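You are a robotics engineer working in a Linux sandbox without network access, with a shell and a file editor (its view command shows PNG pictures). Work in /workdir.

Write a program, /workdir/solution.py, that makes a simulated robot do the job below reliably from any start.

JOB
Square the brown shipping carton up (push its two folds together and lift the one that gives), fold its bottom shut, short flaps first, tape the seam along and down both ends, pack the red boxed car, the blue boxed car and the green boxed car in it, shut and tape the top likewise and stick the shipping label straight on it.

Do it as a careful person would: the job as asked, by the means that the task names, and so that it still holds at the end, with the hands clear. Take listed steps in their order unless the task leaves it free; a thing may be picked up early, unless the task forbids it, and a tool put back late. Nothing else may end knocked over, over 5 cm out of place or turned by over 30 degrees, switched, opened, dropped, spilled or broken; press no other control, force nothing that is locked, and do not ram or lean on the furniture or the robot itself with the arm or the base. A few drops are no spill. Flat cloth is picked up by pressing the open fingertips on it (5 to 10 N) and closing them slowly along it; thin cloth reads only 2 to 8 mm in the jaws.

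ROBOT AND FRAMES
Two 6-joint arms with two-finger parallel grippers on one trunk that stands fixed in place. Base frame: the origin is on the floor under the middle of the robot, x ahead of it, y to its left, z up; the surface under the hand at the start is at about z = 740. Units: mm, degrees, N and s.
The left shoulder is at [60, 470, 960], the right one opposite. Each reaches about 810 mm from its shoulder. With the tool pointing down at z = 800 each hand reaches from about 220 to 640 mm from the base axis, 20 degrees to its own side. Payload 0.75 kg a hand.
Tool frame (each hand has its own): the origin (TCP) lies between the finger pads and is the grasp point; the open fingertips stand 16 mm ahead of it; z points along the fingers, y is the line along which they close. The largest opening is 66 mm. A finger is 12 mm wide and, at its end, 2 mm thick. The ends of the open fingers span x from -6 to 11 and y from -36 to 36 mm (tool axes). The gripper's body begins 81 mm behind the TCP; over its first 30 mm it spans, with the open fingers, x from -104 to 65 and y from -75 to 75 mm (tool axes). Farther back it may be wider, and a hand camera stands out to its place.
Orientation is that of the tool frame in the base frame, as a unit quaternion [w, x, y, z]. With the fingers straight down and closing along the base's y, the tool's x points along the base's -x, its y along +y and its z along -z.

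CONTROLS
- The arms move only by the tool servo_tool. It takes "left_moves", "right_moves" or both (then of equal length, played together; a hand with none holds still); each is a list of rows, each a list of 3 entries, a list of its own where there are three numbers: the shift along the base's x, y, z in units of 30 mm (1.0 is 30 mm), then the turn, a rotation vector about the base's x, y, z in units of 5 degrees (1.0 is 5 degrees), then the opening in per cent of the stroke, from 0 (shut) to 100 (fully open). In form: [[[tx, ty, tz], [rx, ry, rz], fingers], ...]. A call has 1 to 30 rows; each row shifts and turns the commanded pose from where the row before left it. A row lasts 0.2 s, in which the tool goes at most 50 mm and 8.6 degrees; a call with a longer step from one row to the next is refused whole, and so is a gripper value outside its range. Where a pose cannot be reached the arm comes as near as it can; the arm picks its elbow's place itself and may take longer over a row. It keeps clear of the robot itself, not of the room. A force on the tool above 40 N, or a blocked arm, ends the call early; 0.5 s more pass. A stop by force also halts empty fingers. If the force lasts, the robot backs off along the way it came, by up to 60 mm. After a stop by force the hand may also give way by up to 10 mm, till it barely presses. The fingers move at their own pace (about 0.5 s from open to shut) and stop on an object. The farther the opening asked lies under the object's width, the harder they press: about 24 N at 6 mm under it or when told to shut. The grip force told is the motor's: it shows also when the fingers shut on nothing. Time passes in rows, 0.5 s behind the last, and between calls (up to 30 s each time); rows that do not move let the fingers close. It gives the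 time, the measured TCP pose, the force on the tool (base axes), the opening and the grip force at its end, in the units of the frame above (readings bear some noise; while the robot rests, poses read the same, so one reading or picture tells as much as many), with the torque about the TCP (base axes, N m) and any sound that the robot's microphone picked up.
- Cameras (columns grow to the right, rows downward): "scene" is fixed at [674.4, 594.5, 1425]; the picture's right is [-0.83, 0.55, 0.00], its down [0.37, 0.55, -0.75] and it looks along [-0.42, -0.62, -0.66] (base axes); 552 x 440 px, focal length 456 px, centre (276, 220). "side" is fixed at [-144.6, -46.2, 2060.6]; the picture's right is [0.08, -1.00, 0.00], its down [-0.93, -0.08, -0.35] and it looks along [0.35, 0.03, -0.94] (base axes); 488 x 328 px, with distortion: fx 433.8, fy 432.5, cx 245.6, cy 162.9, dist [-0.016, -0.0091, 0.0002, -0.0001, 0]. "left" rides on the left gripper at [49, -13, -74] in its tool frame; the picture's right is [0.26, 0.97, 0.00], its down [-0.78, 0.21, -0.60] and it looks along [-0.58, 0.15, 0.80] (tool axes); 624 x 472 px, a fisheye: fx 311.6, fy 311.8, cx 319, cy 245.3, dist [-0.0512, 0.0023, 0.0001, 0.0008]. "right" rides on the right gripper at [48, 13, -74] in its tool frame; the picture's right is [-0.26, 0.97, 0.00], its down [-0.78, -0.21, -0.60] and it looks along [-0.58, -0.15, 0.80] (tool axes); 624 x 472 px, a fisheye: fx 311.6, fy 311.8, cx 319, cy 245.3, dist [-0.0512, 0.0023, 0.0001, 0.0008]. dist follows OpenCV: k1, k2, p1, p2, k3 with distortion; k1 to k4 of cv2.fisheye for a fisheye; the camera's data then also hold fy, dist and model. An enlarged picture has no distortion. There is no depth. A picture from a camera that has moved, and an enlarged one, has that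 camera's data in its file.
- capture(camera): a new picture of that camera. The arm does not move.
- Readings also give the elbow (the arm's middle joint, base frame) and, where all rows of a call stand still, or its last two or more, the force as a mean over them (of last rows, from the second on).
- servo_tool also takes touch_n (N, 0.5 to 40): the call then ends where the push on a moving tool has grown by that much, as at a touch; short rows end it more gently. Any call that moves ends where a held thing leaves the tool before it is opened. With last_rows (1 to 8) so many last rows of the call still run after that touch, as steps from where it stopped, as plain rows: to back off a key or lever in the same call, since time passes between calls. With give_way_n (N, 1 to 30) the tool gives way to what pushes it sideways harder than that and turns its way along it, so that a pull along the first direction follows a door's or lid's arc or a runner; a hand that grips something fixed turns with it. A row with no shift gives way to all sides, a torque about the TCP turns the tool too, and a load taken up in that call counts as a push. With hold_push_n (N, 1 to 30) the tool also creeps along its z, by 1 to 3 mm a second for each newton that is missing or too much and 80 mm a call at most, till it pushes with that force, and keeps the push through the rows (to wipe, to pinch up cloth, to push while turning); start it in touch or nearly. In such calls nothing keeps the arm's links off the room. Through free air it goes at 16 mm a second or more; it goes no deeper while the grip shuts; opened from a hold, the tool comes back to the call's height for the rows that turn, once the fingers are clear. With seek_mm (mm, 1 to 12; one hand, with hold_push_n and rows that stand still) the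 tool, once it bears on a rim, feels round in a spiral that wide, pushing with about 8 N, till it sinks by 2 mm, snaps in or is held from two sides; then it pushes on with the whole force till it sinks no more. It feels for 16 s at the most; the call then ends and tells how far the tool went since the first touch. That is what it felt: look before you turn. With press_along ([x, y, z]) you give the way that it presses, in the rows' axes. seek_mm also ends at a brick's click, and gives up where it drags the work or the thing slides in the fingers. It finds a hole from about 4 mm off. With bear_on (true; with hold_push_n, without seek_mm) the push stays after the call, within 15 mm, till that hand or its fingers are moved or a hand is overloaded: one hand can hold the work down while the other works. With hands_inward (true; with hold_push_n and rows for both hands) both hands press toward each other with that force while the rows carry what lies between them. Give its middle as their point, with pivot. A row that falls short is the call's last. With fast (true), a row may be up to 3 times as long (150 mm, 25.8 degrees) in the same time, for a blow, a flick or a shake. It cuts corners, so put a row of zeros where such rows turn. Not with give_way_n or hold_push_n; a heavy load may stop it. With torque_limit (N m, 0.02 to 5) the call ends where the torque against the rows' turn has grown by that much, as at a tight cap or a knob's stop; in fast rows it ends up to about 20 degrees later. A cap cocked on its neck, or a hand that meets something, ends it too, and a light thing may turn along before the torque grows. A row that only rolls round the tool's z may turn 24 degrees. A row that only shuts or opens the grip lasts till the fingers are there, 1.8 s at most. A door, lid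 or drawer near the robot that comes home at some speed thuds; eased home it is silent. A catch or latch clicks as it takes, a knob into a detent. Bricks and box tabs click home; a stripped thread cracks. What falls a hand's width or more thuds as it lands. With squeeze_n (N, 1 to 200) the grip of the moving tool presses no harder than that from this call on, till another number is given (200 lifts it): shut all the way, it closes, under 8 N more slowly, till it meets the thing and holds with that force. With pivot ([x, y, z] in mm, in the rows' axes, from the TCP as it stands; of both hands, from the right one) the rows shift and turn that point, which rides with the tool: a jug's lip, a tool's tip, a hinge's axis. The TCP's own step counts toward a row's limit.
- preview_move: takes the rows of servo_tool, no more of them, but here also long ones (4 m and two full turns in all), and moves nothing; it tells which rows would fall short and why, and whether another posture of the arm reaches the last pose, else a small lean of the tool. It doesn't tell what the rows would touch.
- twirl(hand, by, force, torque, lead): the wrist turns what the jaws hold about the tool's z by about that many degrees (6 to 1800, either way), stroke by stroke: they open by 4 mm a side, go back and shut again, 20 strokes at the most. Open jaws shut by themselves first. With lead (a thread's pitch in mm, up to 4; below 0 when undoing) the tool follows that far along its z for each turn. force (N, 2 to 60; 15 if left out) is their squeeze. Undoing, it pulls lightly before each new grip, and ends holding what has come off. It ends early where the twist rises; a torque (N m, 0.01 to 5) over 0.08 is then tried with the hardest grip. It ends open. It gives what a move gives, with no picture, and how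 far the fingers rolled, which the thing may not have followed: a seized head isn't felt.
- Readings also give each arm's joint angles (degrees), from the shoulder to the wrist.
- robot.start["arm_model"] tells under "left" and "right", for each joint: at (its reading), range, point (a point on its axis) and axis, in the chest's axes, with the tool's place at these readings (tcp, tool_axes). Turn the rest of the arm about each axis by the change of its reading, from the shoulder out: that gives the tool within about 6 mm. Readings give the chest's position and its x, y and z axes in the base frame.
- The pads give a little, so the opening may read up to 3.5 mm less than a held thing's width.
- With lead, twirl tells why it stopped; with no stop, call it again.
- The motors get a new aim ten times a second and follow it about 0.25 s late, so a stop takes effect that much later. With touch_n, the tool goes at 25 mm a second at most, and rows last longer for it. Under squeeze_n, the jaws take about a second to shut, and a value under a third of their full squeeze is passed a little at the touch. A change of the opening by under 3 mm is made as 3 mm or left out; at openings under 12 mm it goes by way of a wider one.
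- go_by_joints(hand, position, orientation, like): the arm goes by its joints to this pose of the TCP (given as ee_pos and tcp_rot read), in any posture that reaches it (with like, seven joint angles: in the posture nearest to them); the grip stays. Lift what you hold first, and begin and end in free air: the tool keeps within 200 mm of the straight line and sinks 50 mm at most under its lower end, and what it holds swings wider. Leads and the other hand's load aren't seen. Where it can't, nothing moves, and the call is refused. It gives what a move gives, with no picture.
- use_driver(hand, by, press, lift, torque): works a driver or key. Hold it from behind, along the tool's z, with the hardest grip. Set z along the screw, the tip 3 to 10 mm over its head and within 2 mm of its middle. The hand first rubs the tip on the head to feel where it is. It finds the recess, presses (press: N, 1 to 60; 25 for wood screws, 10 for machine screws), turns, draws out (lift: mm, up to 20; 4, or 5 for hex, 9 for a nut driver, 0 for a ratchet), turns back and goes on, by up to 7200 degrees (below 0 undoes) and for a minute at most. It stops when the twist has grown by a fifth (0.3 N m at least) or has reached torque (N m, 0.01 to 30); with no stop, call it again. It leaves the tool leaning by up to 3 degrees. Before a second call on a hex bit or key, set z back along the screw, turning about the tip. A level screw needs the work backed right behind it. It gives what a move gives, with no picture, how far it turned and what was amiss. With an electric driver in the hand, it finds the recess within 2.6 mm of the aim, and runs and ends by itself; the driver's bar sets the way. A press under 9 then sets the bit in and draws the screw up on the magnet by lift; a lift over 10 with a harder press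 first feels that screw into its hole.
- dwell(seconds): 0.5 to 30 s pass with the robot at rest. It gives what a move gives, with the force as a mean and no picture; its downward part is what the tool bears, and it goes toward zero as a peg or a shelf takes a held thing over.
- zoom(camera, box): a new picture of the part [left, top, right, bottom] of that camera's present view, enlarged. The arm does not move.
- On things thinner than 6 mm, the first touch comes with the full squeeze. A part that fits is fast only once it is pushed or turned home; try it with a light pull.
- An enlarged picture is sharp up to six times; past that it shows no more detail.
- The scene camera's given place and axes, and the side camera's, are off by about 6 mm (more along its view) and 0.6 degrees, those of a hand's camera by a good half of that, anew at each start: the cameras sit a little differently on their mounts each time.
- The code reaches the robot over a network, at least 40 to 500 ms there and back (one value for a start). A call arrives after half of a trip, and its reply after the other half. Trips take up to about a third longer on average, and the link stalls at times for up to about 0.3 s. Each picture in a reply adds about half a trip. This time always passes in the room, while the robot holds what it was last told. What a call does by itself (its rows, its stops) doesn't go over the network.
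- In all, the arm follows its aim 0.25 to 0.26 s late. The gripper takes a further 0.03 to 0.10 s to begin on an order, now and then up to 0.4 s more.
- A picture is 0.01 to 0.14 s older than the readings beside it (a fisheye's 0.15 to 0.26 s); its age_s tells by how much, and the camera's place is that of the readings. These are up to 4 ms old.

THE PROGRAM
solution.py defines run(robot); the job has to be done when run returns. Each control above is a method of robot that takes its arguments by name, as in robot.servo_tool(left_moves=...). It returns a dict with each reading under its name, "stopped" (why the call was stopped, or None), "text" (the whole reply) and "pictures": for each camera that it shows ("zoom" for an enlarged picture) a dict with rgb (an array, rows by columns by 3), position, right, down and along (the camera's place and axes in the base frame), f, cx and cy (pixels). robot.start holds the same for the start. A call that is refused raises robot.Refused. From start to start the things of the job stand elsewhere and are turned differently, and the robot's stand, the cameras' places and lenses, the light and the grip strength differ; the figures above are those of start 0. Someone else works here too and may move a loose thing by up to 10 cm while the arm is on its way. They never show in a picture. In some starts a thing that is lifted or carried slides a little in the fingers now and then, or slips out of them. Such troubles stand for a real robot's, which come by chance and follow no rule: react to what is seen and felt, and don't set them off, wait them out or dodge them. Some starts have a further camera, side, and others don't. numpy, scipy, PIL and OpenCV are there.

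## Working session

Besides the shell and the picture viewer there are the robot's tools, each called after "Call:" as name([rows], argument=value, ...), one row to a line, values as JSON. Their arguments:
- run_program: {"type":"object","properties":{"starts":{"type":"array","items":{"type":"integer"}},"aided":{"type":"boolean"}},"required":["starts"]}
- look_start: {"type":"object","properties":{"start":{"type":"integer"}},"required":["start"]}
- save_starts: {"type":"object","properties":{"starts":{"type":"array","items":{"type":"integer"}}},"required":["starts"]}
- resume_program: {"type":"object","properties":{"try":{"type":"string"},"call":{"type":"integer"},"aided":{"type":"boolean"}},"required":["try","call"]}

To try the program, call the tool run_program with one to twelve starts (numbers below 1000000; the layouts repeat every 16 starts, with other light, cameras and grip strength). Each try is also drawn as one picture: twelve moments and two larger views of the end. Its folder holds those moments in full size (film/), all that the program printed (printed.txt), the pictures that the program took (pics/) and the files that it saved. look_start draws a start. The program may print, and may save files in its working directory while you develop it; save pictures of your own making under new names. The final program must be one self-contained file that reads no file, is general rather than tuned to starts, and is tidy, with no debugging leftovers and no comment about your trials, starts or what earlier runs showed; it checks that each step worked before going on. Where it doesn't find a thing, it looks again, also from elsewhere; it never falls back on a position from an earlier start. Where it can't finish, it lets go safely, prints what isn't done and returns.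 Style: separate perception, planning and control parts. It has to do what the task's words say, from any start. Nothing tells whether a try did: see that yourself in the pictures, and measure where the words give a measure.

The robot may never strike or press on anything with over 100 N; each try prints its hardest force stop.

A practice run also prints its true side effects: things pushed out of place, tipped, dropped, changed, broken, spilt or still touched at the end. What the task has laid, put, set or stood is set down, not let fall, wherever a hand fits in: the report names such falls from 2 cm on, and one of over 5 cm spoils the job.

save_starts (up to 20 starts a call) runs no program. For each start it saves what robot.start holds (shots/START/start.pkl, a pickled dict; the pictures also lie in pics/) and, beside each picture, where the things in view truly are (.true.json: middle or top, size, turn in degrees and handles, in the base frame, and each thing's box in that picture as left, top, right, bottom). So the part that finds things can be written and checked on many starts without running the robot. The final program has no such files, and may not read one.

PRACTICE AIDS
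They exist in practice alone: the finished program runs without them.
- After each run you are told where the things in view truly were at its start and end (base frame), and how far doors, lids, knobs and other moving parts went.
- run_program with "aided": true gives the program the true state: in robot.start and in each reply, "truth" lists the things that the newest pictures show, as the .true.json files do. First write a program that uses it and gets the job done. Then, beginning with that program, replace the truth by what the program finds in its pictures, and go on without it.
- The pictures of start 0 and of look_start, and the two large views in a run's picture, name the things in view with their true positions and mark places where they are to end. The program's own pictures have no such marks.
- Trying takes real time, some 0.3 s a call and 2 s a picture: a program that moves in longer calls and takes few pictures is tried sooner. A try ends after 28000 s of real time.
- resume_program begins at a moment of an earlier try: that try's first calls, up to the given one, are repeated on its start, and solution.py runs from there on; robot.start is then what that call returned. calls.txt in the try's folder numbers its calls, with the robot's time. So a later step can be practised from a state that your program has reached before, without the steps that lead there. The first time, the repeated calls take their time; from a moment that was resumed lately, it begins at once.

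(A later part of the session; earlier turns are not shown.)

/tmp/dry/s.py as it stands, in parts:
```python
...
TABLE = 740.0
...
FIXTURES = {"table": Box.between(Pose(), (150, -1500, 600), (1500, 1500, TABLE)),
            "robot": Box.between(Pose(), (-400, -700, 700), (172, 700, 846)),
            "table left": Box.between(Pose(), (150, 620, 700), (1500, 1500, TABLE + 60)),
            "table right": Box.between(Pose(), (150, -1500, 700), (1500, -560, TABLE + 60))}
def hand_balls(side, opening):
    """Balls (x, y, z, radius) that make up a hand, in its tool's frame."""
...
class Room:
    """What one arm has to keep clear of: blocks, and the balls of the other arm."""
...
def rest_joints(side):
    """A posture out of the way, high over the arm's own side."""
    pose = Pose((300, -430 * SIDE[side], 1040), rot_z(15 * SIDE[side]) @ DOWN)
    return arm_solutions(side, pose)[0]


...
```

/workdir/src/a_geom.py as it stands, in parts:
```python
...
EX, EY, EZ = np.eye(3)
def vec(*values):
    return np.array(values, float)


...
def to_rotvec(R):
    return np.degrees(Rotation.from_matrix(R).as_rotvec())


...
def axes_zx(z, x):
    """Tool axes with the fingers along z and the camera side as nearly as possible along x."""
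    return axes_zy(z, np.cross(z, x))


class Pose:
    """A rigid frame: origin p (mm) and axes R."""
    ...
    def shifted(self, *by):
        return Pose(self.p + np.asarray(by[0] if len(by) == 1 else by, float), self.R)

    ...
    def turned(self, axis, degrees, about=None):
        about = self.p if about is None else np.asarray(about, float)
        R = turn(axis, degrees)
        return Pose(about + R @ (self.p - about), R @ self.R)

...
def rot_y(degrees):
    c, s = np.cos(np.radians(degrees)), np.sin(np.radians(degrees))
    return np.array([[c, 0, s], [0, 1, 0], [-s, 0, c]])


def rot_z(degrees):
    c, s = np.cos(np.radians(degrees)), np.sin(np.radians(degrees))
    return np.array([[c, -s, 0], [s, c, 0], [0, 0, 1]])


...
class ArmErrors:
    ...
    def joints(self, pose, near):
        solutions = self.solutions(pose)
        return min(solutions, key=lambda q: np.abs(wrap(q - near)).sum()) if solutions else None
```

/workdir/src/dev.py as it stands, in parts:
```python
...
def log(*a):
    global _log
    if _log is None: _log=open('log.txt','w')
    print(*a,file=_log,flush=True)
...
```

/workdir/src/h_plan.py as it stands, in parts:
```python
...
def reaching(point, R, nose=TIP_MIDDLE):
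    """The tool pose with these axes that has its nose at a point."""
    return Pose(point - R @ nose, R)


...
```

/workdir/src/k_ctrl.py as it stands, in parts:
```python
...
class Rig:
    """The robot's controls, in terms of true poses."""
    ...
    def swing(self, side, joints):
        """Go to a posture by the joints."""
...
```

View /workdir/m.png

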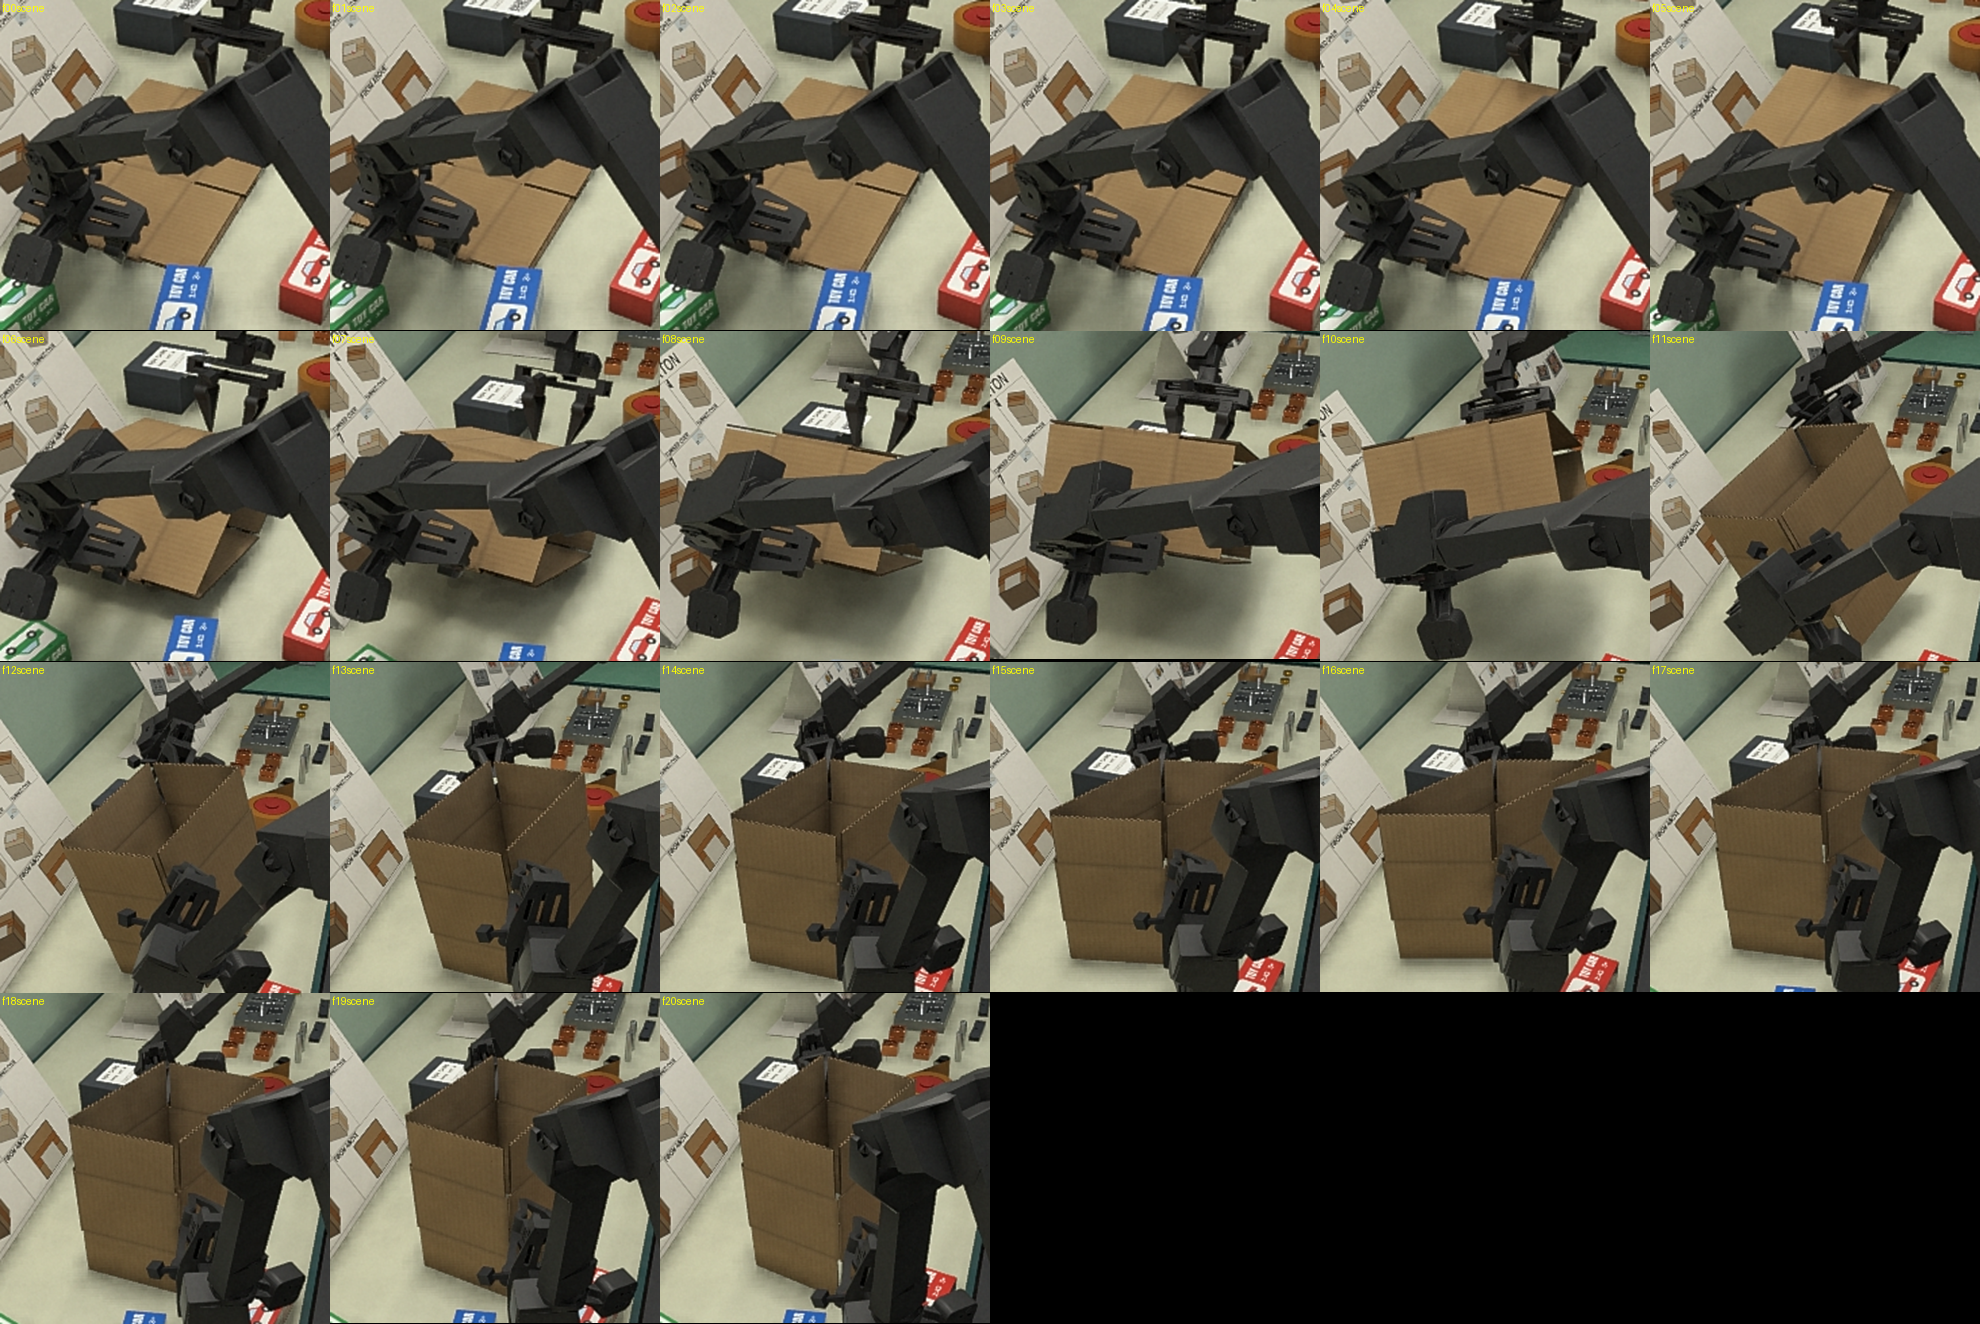

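```bash
cd /workdir; cat > solution.py <<'E'
from PIL import Image
import numpy as np
def run(robot):
    ims=[Image.fromarray(robot.capture(camera=c)['pictures'][c]['rgb']) for c in ('left','right','scene')]
    m=Image.new('RGB',(624*3,472))
    for k,i in enumerate(ims): m.paste(i,(624*k,0))
    m.save('f00.png')
E
sed -n 88,100p runs/086_start7/calls.txt | cut -c1-200; grep -v "^   grip" runs/086_start2/log.txt | sed -n 14,60p | cut -c1-220
```

```text
88 175.0 s servo_tool
89 176.7 s servo_tool
90 178.6 s servo_tool
91 180.7 s servo_tool
92 182.6 s servo_tool
93 184.3 s servo_tool
94 186.0 s servo_tool
95 188.2 s servo_tool
96 190.7 s servo_tool
97 193.2 s servo_tool
98 195.7 s servo_tool
99 197.2 s servo_tool
100 198.7 s servo_tool
STAGE 1 making room call 56 clock 160.0 cpu 24
  fit find red 0058l (270,432,762)66 d [ 4.9  2.3 -4.5] a0.66 err(-5,-1,0) 0 tilt0
  fit find blue 0060l (570,396,762)72 d [-0.2  0.7  2.1] a0.54 err(-4,2,0) 0 tilt0
  fit find green 0062l (440,401,762)144 d [5.1 6.2 4.3] a0.67 err(-3,2,0) 0 tilt0
  fit find dark 0064r (591,-175,815)-88 d [1.5 5.  0.5] a0.87 err(6,4,0) 0 tilt0
  fit find tape 0066r (328,-217,740)-68 d [-1.6  3.  -3.9] a0.55 err(7,-2,0) 1 tilt0
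  chose make_room (365,-335,740)-50 20
  fit stayed tape 0068r (329,-218,740)-68 d [ 0.3 -1.2 -0.3] a0.77 err(7,-3,0) 1 tilt0
   do reach_for 2068 #69 (1,-1,0)
   do reach_for 2070 #72 (0,1,1)
   do lift 2081 #74 (1,1,2)
   do set_down 2088 #76 (1,0,0)
   do set_down 2092 #78 (1,0,0)
STAGE 2 squaring the carton up call 79 clock 212.3 cpu 29
  chose place_flat_carton (410,100,749)-75 14
  fit flat_stayed card 0082l (392,177,740)-59 d [ 3.5 -4.5  0.2] a0.60 
   do place_flat_carton 2178 #91 (0,1,0) (-1,1,-4) (-1,1,-4) (-6,-4,-4) (-10,-6,-4) (-10,-6,-4) (-10,-6,-4) (-5,0,-4) (-2,-2,2)
  spot card (385,170,740)-60
  fit find_flat card 0093l (385,174,740)-62 d [-0.   3.6 -2.4] a0.84 
  spot card (385,170,740)-60
  fit find_flat card 0093l,0096r (385,174,740)-62 d [-0.2  4.  -2.3] a0.84 
  chose place_flat_carton (410,100,749)-75 14
  fit flat_stayed card 0102l (387,170,740)-62 d [ 2.9 -4.2  0.2] a0.59 
   do place_flat_carton 2178 #111 (0,0,-1) (-1,1,-4) (-1,1,-4) (-4,-1,-4) (-7,-2,-4) (-7,-3,-4) (-7,-3,-4) (-7,-3,-4) (-1,-2,1)
  spot card (385,175,740)-65
  fit find_flat card 0113l (382,173,740)-63 d [-3.3 -2.1  2.2] a0.86 
  spot card (380,170,740)-60
  fit find_flat card 0113l,0116r (381,174,740)-62 d [ 0.9  3.6 -2.4] a0.88 
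  chose place_flat_carton (410,100,749)-75 14
  fit flat_stayed card 0121l (384,170,740)-62 d [ 3.1 -4.3  0.3] a0.59 
   do place_flat_carton 2178 #130 (-1,0,0) (-2,1,-4) (-2,1,-4) (-5,-1,-4) (-6,-2,-4) (-8,-3,-4) (-8,-3,-4) (-8,-2,-4) (-3,-3,2)
  spot card (385,170,740)-65
  fit find_flat card 0132l (385,173,740)-65 d [0.4 3.2 0.2] a0.86 
  spot card (385,175,740)-65
  fit find_flat card 0132l,0135r (385,173,740)-65 d [-0.4 -2.1  0.4] a0.86 
  chose best_standing None -inf
  rated best_standing (405,10,920)-102 84 15 -inf
  rated best_standing (380,10,920)-102 106 15 -inf
  TROUBLE 136 there is no room for it @ _run_code:88 <module>:74 run:2735 square_up:2134 open_flat_carton:2190
  spot card (385,175,740)-65
  fit find_flat card 0140l (384,172,740)-64 d [-0.8 -3.   1. ] a0.87 
  spot card (385,170,740)-65
  fit find_flat card 0140l,0143r (384,173,740)-64 d [-1.   3.   0.9] a0.89 
  chose place_flat_carton (410,100,749)-75 14
  fit flat_stayed card 0149l (387,169,740)-63 d [ 2.8 -4.8  0.8] a0.61 
   do place_flat_carton 2178 #158 (0,0,1) (-1,1,-4) (-1,1,-4) (-4,-1,-4) (-6,-1,-4) (-8,-2,-4) (-8,-2,-4) (-5,0,-5) (-2,-2,2)
  spot card (385,170,740)-65
```

Call:
resume_program(try="086_start7", call=96)

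```text
start 7: the program ran to its end; ended at 192 s after 3 calls; force stops 0; side effects: ship carton back bottom is still touched; ship carton right bottom is still touched; ship carton front bottom is still touched; picture: runs/088_start7/film.png
truly, at the start (base frame, mm): brown shipping carton middle [497.0, 52.0, 742.0], turned -98.0 degrees; red boxed car middle [245.0, 134.0, 761.0], turned -101.0 degrees; brown shipping carton inside top [451.0, 59.0, 816.0], turned -98.0 degrees; blue boxed car middle [378.0, 247.0, 761.0], turned -83.0 degrees; green boxed car middle [567.0, 296.0, 761.0], turned 70.0 degrees; shipping label middle [592.0, -358.0, 815.0], turned -96.0 degrees; brown shipping carton back bottom flap middle [387.0, -78.0, 751.0], turned to 0.0 degrees (shut 90.0, open 0.0); brown shipping carton left bottom flap middle [416.0, 92.0, 748.0], turned to 0.0 degrees (shut 90.0, open 0.0); brown shipping carton back wall middle [476.0, -91.0, 751.0], turned to 178.0 degrees (shut 90.0, open 0.0); brown shipping carton front bottom flap middle [408.0, 65.0, 742.0], turned to 0.0 degrees (shut 90.0, open 0.0); brown shipping carton left wall middle [501.0, 80.0, 748.0], turned to 2.0 degrees (shut 90.0, open 0.0); brown shipping carton back top flap middle [566.0, -104.0, 751.0], turned to 0.0 degrees (shut 90.0, open 0.0); brown shipping carton left top flap middle [587.0, 67.0, 748.0], turned to 0.0 degrees (shut 90.0, open 0.0); brown shipping carton front top flap middle [587.0, 39.0, 742.0], turned to 0.0 degrees (shut 90.0, open 0.0); red tape gun middle [315.0, -392.0, 769.0], turned -68.0 degrees; carton leaflet middle [736.0, -24.0, 873.0], turned -88.0 degrees
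truly, at the end (base frame, mm): brown shipping carton middle [432.0, 45.0, 869.0], turned -104.0 degrees; red boxed car middle [245.0, 134.0, 761.0], turned -101.0 degrees; brown shipping carton inside top [446.0, 1.0, 944.0], turned -104.0 degrees; blue boxed car middle [378.0, 247.0, 761.0], turned -83.0 degrees; green boxed car middle [567.0, 296.0, 761.0], turned 70.0 degrees; shipping label middle [592.0, -358.0, 815.0], turned -96.0 degrees; brown shipping carton right bottom flap middle [397.0, -85.0, 926.0], turned to 1.7 degrees (shut 90.0, open 0.0); brown shipping carton left bottom flap middle [441.0, 88.0, 1021.0], turned to 0.0 degrees (shut 90.0, open 0.0); brown shipping carton front bottom flap middle [367.0, 28.0, 929.0], turned to 1.4 degrees (shut 90.0, open 0.0); brown shipping carton back bottom flap middle [466.0, -28.0, 1023.0], turned to 0.0 degrees (shut 90.0, open 0.0); brown shipping carton right wall middle [460.0, -71.0, 869.0], turned to 96.7 degrees (shut 90.0, open 0.0); brown shipping carton left wall middle [504.0, 104.0, 964.0], turned to 96.7 degrees (shut 90.0, open 0.0); brown shipping carton back wall middle [532.0, -12.0, 963.0], turned to 83.3 degrees (shut 90.0, open 0.0); brown shipping carton right top flap middle [523.0, -55.0, 811.0], turned to -0.0 degrees (shut 90.0, open 0.0); brown shipping carton left top flap middle [566.0, 119.0, 907.0], turned to 0.0 degrees (shut 90.0, open 0.0); brown shipping carton front top flap middle [498.0, 60.0, 810.0], turned to 1.8 degrees (shut 90.0, open 0.0)
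truly, parts that move: brown shipping carton back bottom flap turns from 90 (shut) to 0 (open) degrees: 0 at the start, 0 to 0 on the way, 0 at the end; brown shipping carton left bottom flap turns from 90 (shut) to 0 (open) degrees: 0 at the start, 0 to 0 on the way, 0 at the end; brown shipping carton back wall turns from 90 (shut) to 0 (open) degrees: 178 at the start, 80.6 to 178 on the way, 83.3 at the end; brown shipping carton front bottom flap turns from 90 (shut) to 0 (open) degrees: 0 at the start, 0 to 1.4 on the way, 1.4 at the end; brown shipping carton left wall turns from 90 (shut) to 0 (open) degrees: 2 at the start, 2 to 99.4 on the way, 96.7 at the end; brown shipping carton back top flap turns from 90 (shut) to 0 (open) degrees: 0 at the start, 0 to 0 on the way, 0 at the end; brown shipping carton left top flap turns from 90 (shut) to 0 (open) degrees: 0 at the start, 0 to 0 on the way, 0 at the end; brown shipping carton front top flap turns from 90 (shut) to 0 (open) degrees: 0 at the start, -0.1 to 1.8 on the way, 1.8 at the end
```

View /workdir/runs/088_start7/f00.png

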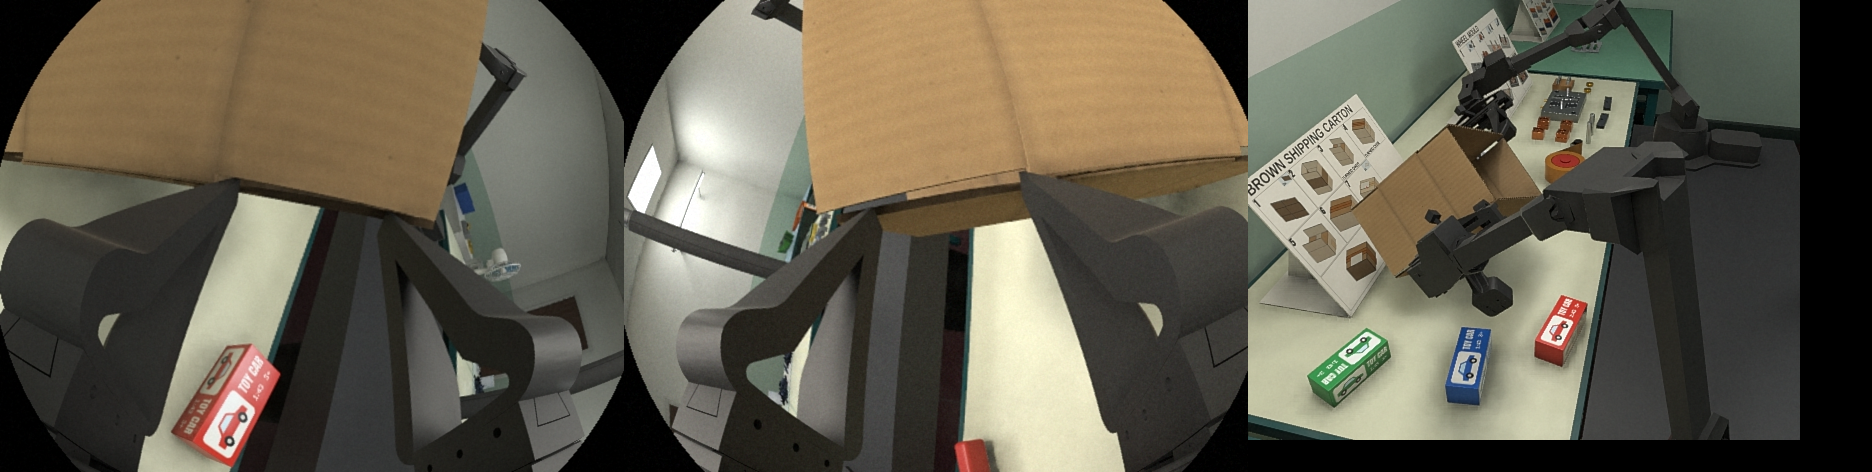

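Call:
resume_program(try="086_start7", call=94)

```text
start 7: the program ran to its end; ended at 187 s after 3 calls; force stops 0; side effects: ship carton is still touched; ship carton right is still touched; ship carton back is still touched; ship carton left is still touched; picture: runs/089_start7/film.png
truly, at the start (base frame, mm): brown shipping carton middle [497.0, 52.0, 742.0], turned -98.0 degrees; red boxed car middle [245.0, 134.0, 761.0], turned -101.0 degrees; brown shipping carton inside top [451.0, 59.0, 816.0], turned -98.0 degrees; blue boxed car middle [378.0, 247.0, 761.0], turned -83.0 degrees; green boxed car middle [567.0, 296.0, 761.0], turned 70.0 degrees; shipping label middle [592.0, -358.0, 815.0], turned -96.0 degrees; brown shipping carton back bottom flap middle [387.0, -78.0, 751.0], turned to 0.0 degrees (shut 90.0, open 0.0); brown shipping carton left bottom flap middle [416.0, 92.0, 748.0], turned to 0.0 degrees (shut 90.0, open 0.0); brown shipping carton back wall middle [476.0, -91.0, 751.0], turned to 178.0 degrees (shut 90.0, open 0.0); brown shipping carton front bottom flap middle [408.0, 65.0, 742.0], turned to 0.0 degrees (shut 90.0, open 0.0); brown shipping carton left wall middle [501.0, 80.0, 748.0], turned to 2.0 degrees (shut 90.0, open 0.0); brown shipping carton back top flap middle [566.0, -104.0, 751.0], turned to 0.0 degrees (shut 90.0, open 0.0); brown shipping carton left top flap middle [587.0, 67.0, 748.0], turned to 0.0 degrees (shut 90.0, open 0.0); brown shipping carton front top flap middle [587.0, 39.0, 742.0], turned to 0.0 degrees (shut 90.0, open 0.0); red tape gun middle [315.0, -392.0, 769.0], turned -68.0 degrees; carton leaflet middle [736.0, -24.0, 873.0], turned -88.0 degrees
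truly, at the end (base frame, mm): brown shipping carton middle [466.0, 38.0, 858.0], turned -90.0 degrees; red boxed car middle [245.0, 134.0, 761.0], turned -101.0 degrees; brown shipping carton inside top [419.0, -7.0, 917.0], turned -90.0 degrees; blue boxed car middle [378.0, 247.0, 761.0], turned -83.0 degrees; green boxed car middle [567.0, 296.0, 761.0], turned 70.0 degrees; shipping label middle [592.0, -358.0, 815.0], turned -96.0 degrees; brown shipping carton left wall middle [466.0, 78.0, 981.0], turned to 93.6 degrees (shut 90.0, open 0.0); brown shipping carton right wall middle [465.0, -85.0, 858.0], turned to 93.6 degrees (shut 90.0, open 0.0); brown shipping carton back wall middle [466.0, -44.0, 982.0], turned to 86.4 degrees (shut 90.0, open 0.0); brown shipping carton left bottom flap middle [380.0, 78.0, 982.0], turned to 0.0 degrees (shut 90.0, open 0.0); brown shipping carton right bottom flap middle [379.0, -84.0, 859.0], turned to -0.0 degrees (shut 90.0, open 0.0); brown shipping carton left top flap middle [552.0, 78.0, 981.0], turned to 0.0 degrees (shut 90.0, open 0.0); brown shipping carton right top flap middle [551.0, -85.0, 858.0], turned to -0.0 degrees (shut 90.0, open 0.0); brown shipping carton back bottom flap middle [376.0, -44.0, 982.0], turned to 0.0 degrees (shut 90.0, open 0.0); brown shipping carton front bottom flap middle [376.0, 38.0, 858.0], turned to 0.1 degrees (shut 90.0, open 0.0); brown shipping carton back top flap middle [556.0, -45.0, 981.0], turned to 0.0 degrees (shut 90.0, open 0.0)
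truly, parts that move: brown shipping carton back bottom flap turns from 90 (shut) to 0 (open) degrees: 0 at the start, 0 to 0 on the way, 0 at the end; brown shipping carton left bottom flap turns from 90 (shut) to 0 (open) degrees: 0 at the start, 0 to 0 on the way, 0 at the end; brown shipping carton back wall turns from 90 (shut) to 0 (open) degrees: 178 at the start, 86.4 to 178 on the way, 86.4 at the end; brown shipping carton front bottom flap turns from 90 (shut) to 0 (open) degrees: 0 at the start, 0 to 0.1 on the way, 0.1 at the end; brown shipping carton left wall turns from 90 (shut) to 0 (open) degrees: 2 at the start, 2 to 93.6 on the way, 93.6 at the end; brown shipping carton back top flap turns from 90 (shut) to 0 (open) degrees: 0 at the start, 0 to 0 on the way, 0 at the end; brown shipping carton left top flap turns from 90 (shut) to 0 (open) degrees: 0 at the start, 0 to 0 on the way, 0 at the end; brown shipping carton front top flap turns from 90 (shut) to 0 (open) degrees: 0 at the start, -0.1 to 0.2 on the way, -0 at the end
```

View /workdir/runs/089_start7/f00.png

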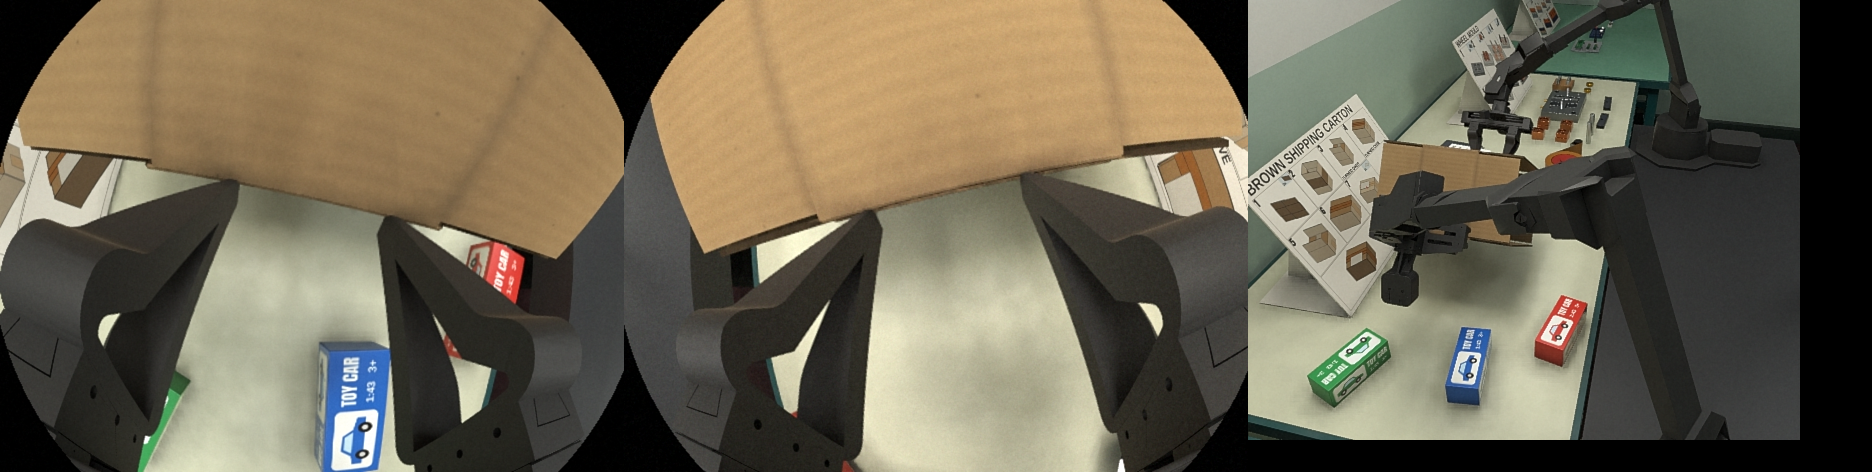

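```bash
cd /workdir; grep -n "reach_for\|would meet\|TROUBLE" runs/086_start0/log.txt | cut -c1-260 | head -8; cat mk.sh; cat > /tmp/extra.py <<'E'
def run(robot):
    import re
    rig=Rig(robot); arm=rig.right
    rig.swing('right',rest_joints('right'))
    out=[]
    for (gy,yaw,roll,lean) in [(-374,-78,0,35),(-374,-78,9,35),(-374,-78,-9,35),(-374,-78,-18,35),(-374,-78,18,35),(-374,-78,27,35),(-374,-78,-27,35),(-374,-100,0,35),(-374,-60,0,35),(-300,-78,0,35),(-220,-78,0,35),(-220,-100,0,35),(-374,-78,0,20),(-374,-78,0,0)]:
        g=reaching(vec(-35,0,13),axes_zx(rot_y(-lean)@-EZ,EX)).turned(EX,roll,vec(0,0,25))
        xs=np.arange(310,200,-4.)
        P=[Pose((x,gy,TABLE),rot_z(yaw))@g for x in xs]
        P=[P[0].shifted(0,0,100)]+P
        cur=arm.sent; rows=[]
        for p in P:
            rows.append([((p.p-cur.p)/30).tolist(),(to_rotvec(p.R@cur.R.T)/5).tolist(),68.0]); cur=p
        t=robot.preview_move(right_moves=rows)['text']
        room=Room('right',arm.errors,hand_balls('right',45),{'robot':FIXTURES['robot']})
        gaps=[room.gaps(arm.errors.joints(p,arm.posture))[0] if arm.errors.joints(p,arm.posture) is not None else np.nan for p in P[1:]]
        log(gy,yaw,roll,lean,'model zero at',next((x for x,g in zip(xs,gaps) if g<0),None),t[:260].replace('\n',' | '))
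E
./mk.sh /tmp/extra.py
```

```text
23:  tight reach_for right -1 0 robot step1.0 (53,30,124,-19,61,-42)
25:   do reach_for 2068 #70 (0,-1,1)
26:    ! 74 servo_tool  ["right hand out of reach, approached as far as the arm can: row 5 (row 5: the arm would meet the robot's body; short by 6.0 mm and 0.0 degrees)"]
27:   do reach_for 2070 #74 (-2,0,-6)
28:    ! 75 servo_tool  ["right hand out of reach, approached as far as the arm can: row 1 (row 1: the arm would meet the robot's body; short by 6.0 mm and 0.0 degrees)"]
29:    ! 76 servo_tool  ["right hand out of reach, approached as far as the arm can: row 1 (row 1: the arm would meet the robot's body; short by 6.0 mm and 0.0 degrees)"]
30:    ! 77 servo_tool  ["right hand out of reach, approached as far as the arm can: row 1 (row 1: the arm would meet the robot's body; short by 6.0 mm and 0.0 degrees)"]
32:  TROUBLE 78 the gun's handle is not between the fingers @ <module>:74 run:2735 make_room:2126 attempt:1998 take_gun:2330
#!/bin/bash
cat src/[a-z]_*.py src/dev.py "$@" > solution.py && python3 -m py_compile solution.py
```

Call:
run_program(starts=[0])

```text
start 0: the program ran to its end; ended at 3 s after 15 calls; force stops 0; side effects: none; picture: runs/090_start0/film.png
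truly, at the start (base frame, mm): brown shipping carton middle [297.0, 29.0, 742.0], turned -61.0 degrees; red boxed car middle [226.0, 232.0, 761.0], turned 85.0 degrees; brown shipping carton inside top [256.0, 7.0, 816.0], turned -61.0 degrees; blue boxed car middle [338.0, 291.0, 761.0], turned -85.0 degrees; green boxed car middle [529.0, 259.0, 761.0], turned 63.0 degrees; shipping label middle [430.0, -291.0, 815.0], turned -77.0 degrees; brown shipping carton back wall middle [367.0, -97.0, 751.0], turned to 178.0 degrees (shut 90.0, open 0.0); brown shipping carton back bottom flap middle [288.0, -141.0, 751.0], turned to 0.0 degrees (shut 90.0, open 0.0); brown shipping carton back top flap middle [446.0, -54.0, 751.0], turned to 0.0 degrees (shut 90.0, open 0.0); brown shipping carton left wall middle [283.0, 53.0, 748.0], turned to 2.0 degrees (shut 90.0, open 0.0); brown shipping carton front bottom flap middle [218.0, -14.0, 742.0], turned to 0.0 degrees (shut 90.0, open 0.0); brown shipping carton front top flap middle [376.0, 73.0, 742.0], turned to 0.0 degrees (shut 90.0, open 0.0); brown shipping carton left bottom flap middle [208.0, 12.0, 748.0], turned to 0.0 degrees (shut 90.0, open 0.0); brown shipping carton left top flap middle [359.0, 95.0, 748.0], turned to 0.0 degrees (shut 90.0, open 0.0); label feeder middle [456.0, -285.0, 777.0], turned -77.0 degrees; carton leaflet middle [668.0, -101.0, 873.0], turned -84.0 degrees
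truly, at the end (base frame, mm): brown shipping carton middle [297.0, 29.0, 742.0], turned -61.0 degrees; red boxed car middle [226.0, 232.0, 761.0], turned 85.0 degrees; brown shipping carton inside top [256.0, 7.0, 816.0], turned -61.0 degrees; blue boxed car middle [338.0, 291.0, 761.0], turned -85.0 degrees; green boxed car middle [529.0, 259.0, 761.0], turned 63.0 degrees; shipping label middle [430.0, -291.0, 815.0], turned -77.0 degrees; red tape gun middle [270.0, -370.0, 769.0], turned -78.0 degrees; label feeder middle [456.0, -285.0, 777.0], turned -77.0 degrees; guide pillar middle [255.0, -645.0, 775.0], turned -90.0 degrees; brown shipping carton left top flap middle [359.0, 95.0, 748.0], turned to 0.0 degrees (shut 90.0, open 0.0); cavity insert middle [335.0, -650.0, 753.0], turned 86.0 degrees; brown shipping carton front top flap middle [376.0, 73.0, 742.0], turned to 0.0 degrees (shut 90.0, open 0.0); brown shipping carton left wall middle [283.0, 53.0, 748.0], turned to 2.0 degrees (shut 90.0, open 0.0); cavity insert middle [410.0, -650.0, 753.0], turned -87.0 degrees; guide pillar middle [255.0, -705.0, 775.0], turned -90.0 degrees; brown shipping carton right bottom flap middle [305.0, -163.0, 744.0], turned to -0.0 degrees (shut 90.0, open 0.0)
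truly, parts that move: brown shipping carton back wall turns from 90 (shut) to 0 (open) degrees: 178 at the start, 178 to 178 on the way, 178 at the end; brown shipping carton back bottom flap turns from 90 (shut) to 0 (open) degrees: 0 at the start, 0 to 0 on the way, 0 at the end; brown shipping carton back top flap turns from 90 (shut) to 0 (open) degrees: 0 at the start, 0 to 0 on the way, 0 at the end; brown shipping carton left wall turns from 90 (shut) to 0 (open) degrees: 2 at the start, 2 to 2 on the way, 2 at the end; brown shipping carton front bottom flap turns from 90 (shut) to 0 (open) degrees: 0 at the start, 0 to 0 on the way, 0 at the end; brown shipping carton front top flap turns from 90 (shut) to 0 (open) degrees: 0 at the start, 0 to 0 on the way, 0 at the end; brown shipping carton left bottom flap turns from 90 (shut) to 0 (open) degrees: 0 at the start, 0 to 0 on the way, 0 at the end; brown shipping carton left top flap turns from 90 (shut) to 0 (open) degrees: 0 at the start, 0 to 0 on the way, 0 at the end
```

```bash
cd /workdir; cut -c1-330 runs/090_start0/log.txt | head -20; tail -5 runs/090_start0/printed.txt
```

```text
-374 -78 0 35 model zero at 270.0 right hand would fall short: row 12, 13, 14, 15, 16, 17, 18, 19, 20, 21, 22, 23, 24, 25, 26, 27, 28, 29 (row 12: the arm would meet the robot's body; short by 6.0 mm and 0.0 degrees; no clear posture reaches the last pose from here)
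-374 -78 9 35 model zero at 278.0 right hand would fall short: row 9, 10, 11, 12, 13, 14, 15, 16, 17, 18, 19, 20, 21, 22, 23, 24, 25, 26, 27, 28, 29 (row 9: the arm would meet the robot's body; short by 4.0 mm and 0.0 degrees; no clear posture reaches the last pose from here)
-374 -78 -9 35 model zero at 258.0 right hand would fall short: row 15, 16, 17, 18, 19, 20, 21, 22, 23, 24, 25, 26, 27, 28, 29 (row 15: the arm would meet the robot's body; short by 6.0 mm and 0.0 degrees; no clear posture reaches the last pose from here)
-374 -78 -18 35 model zero at 246.0 right hand would fall short: row 18, 19, 20, 21, 22, 23, 24, 25, 26, 27, 28, 29 (row 18: the arm would meet the robot's body; short by 7.0 mm and 0.0 degrees; no clear posture reaches the last pose from here)
-374 -78 18 35 model zero at 286.0 right hand would fall short: row 7, 8, 9, 10, 11, 12, 13, 14, 15, 16, 17, 18, 19, 20, 21, 22, 23, 24, 25, 26, 27, 28, 29 (row 7: the arm would meet the robot's body; short by 3.0 mm and 0.0 degrees; no clear posture reaches the last pose from here)
-374 -78 27 35 model zero at 294.0 right hand would fall short: row 5, 6, 7, 8, 9, 10, 11, 12, 13, 14, 15, 16, 17, 18, 19, 20, 21, 22, 23, 24, 25, 26, 27, 28, 29 (row 5: the arm would meet the robot's body; short by 3.0 mm and 0.0 degrees; no clear posture reaches the last pose from here)
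-374 -78 -27 35 model zero at 234.0 right hand would fall short: row 21, 22, 23, 24, 25, 26, 27, 28, 29 (row 21: the arm would meet the robot's body; short by 4.0 mm and 0.0 degrees; no clear posture reaches the last pose from here)
-374 -100 0 35 model zero at 230.0 right hand would fall short: row 21, 22, 23, 24, 25, 26, 27, 28, 29 (row 21: the arm would meet the robot's body; short by 4.0 mm and 0.0 degrees; no clear posture reaches the last pose from here)
-374 -60 0 35 model zero at 294.0 right hand would fall short: row 5, 6, 7, 8, 9, 10, 11, 12, 13, 14, 15, 16, 17, 18, 19, 20, 21, 22, 23, 24, 25, 26, 27, 28, 29 (row 5: the arm would meet the robot's body; short by 4.0 mm and 0.0 degrees; no clear posture reaches the last pose from here)
-300 -78 0 35 model zero at 270.0 right hand would fall short: row 12, 13, 14, 15, 16, 17, 18, 19, 20, 21, 22, 23, 24, 25, 26, 27, 28, 29 (row 12: the arm would meet the robot's body; short by 6.0 mm and 0.0 degrees; no clear posture reaches the last pose from here)
-220 -78 0 35 model zero at 270.0 right hand would fall short: row 12, 13, 14, 15, 16, 17, 18, 19, 20, 21, 22, 23, 24, 25, 26, 27, 28, 29 (row 12: the arm would meet the robot's body; short by 6.0 mm and 0.0 degrees; no clear posture reaches the last pose from here)
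-220 -100 0 35 model zero at 230.0 right hand would fall short: row 21, 22, 23, 24, 25, 26, 27, 28, 29 (row 21: the arm would meet the robot's body; short by 4.0 mm and 0.0 degrees; no clear posture reaches the last pose from here)
-374 -78 0 20 model zero at 266.0 right hand would fall short: row 13, 14, 15, 16, 17, 18, 19, 20, 21, 22, 23, 24, 25, 26, 27, 28, 29 (row 13: the arm would meet the robot's body; short by 3.0 mm and 0.0 degrees; no clear posture reaches the last pose from here)
-374 -78 0 0 model zero at 254.0 right hand would fall short: row 18, 19, 20, 21, 22, 23, 24, 25, 26, 27, 28, 29 (row 18: the arm would meet the robot's body; short by 3.0 mm and 0.0 degrees; no clear posture reaches the last pose from here)
```

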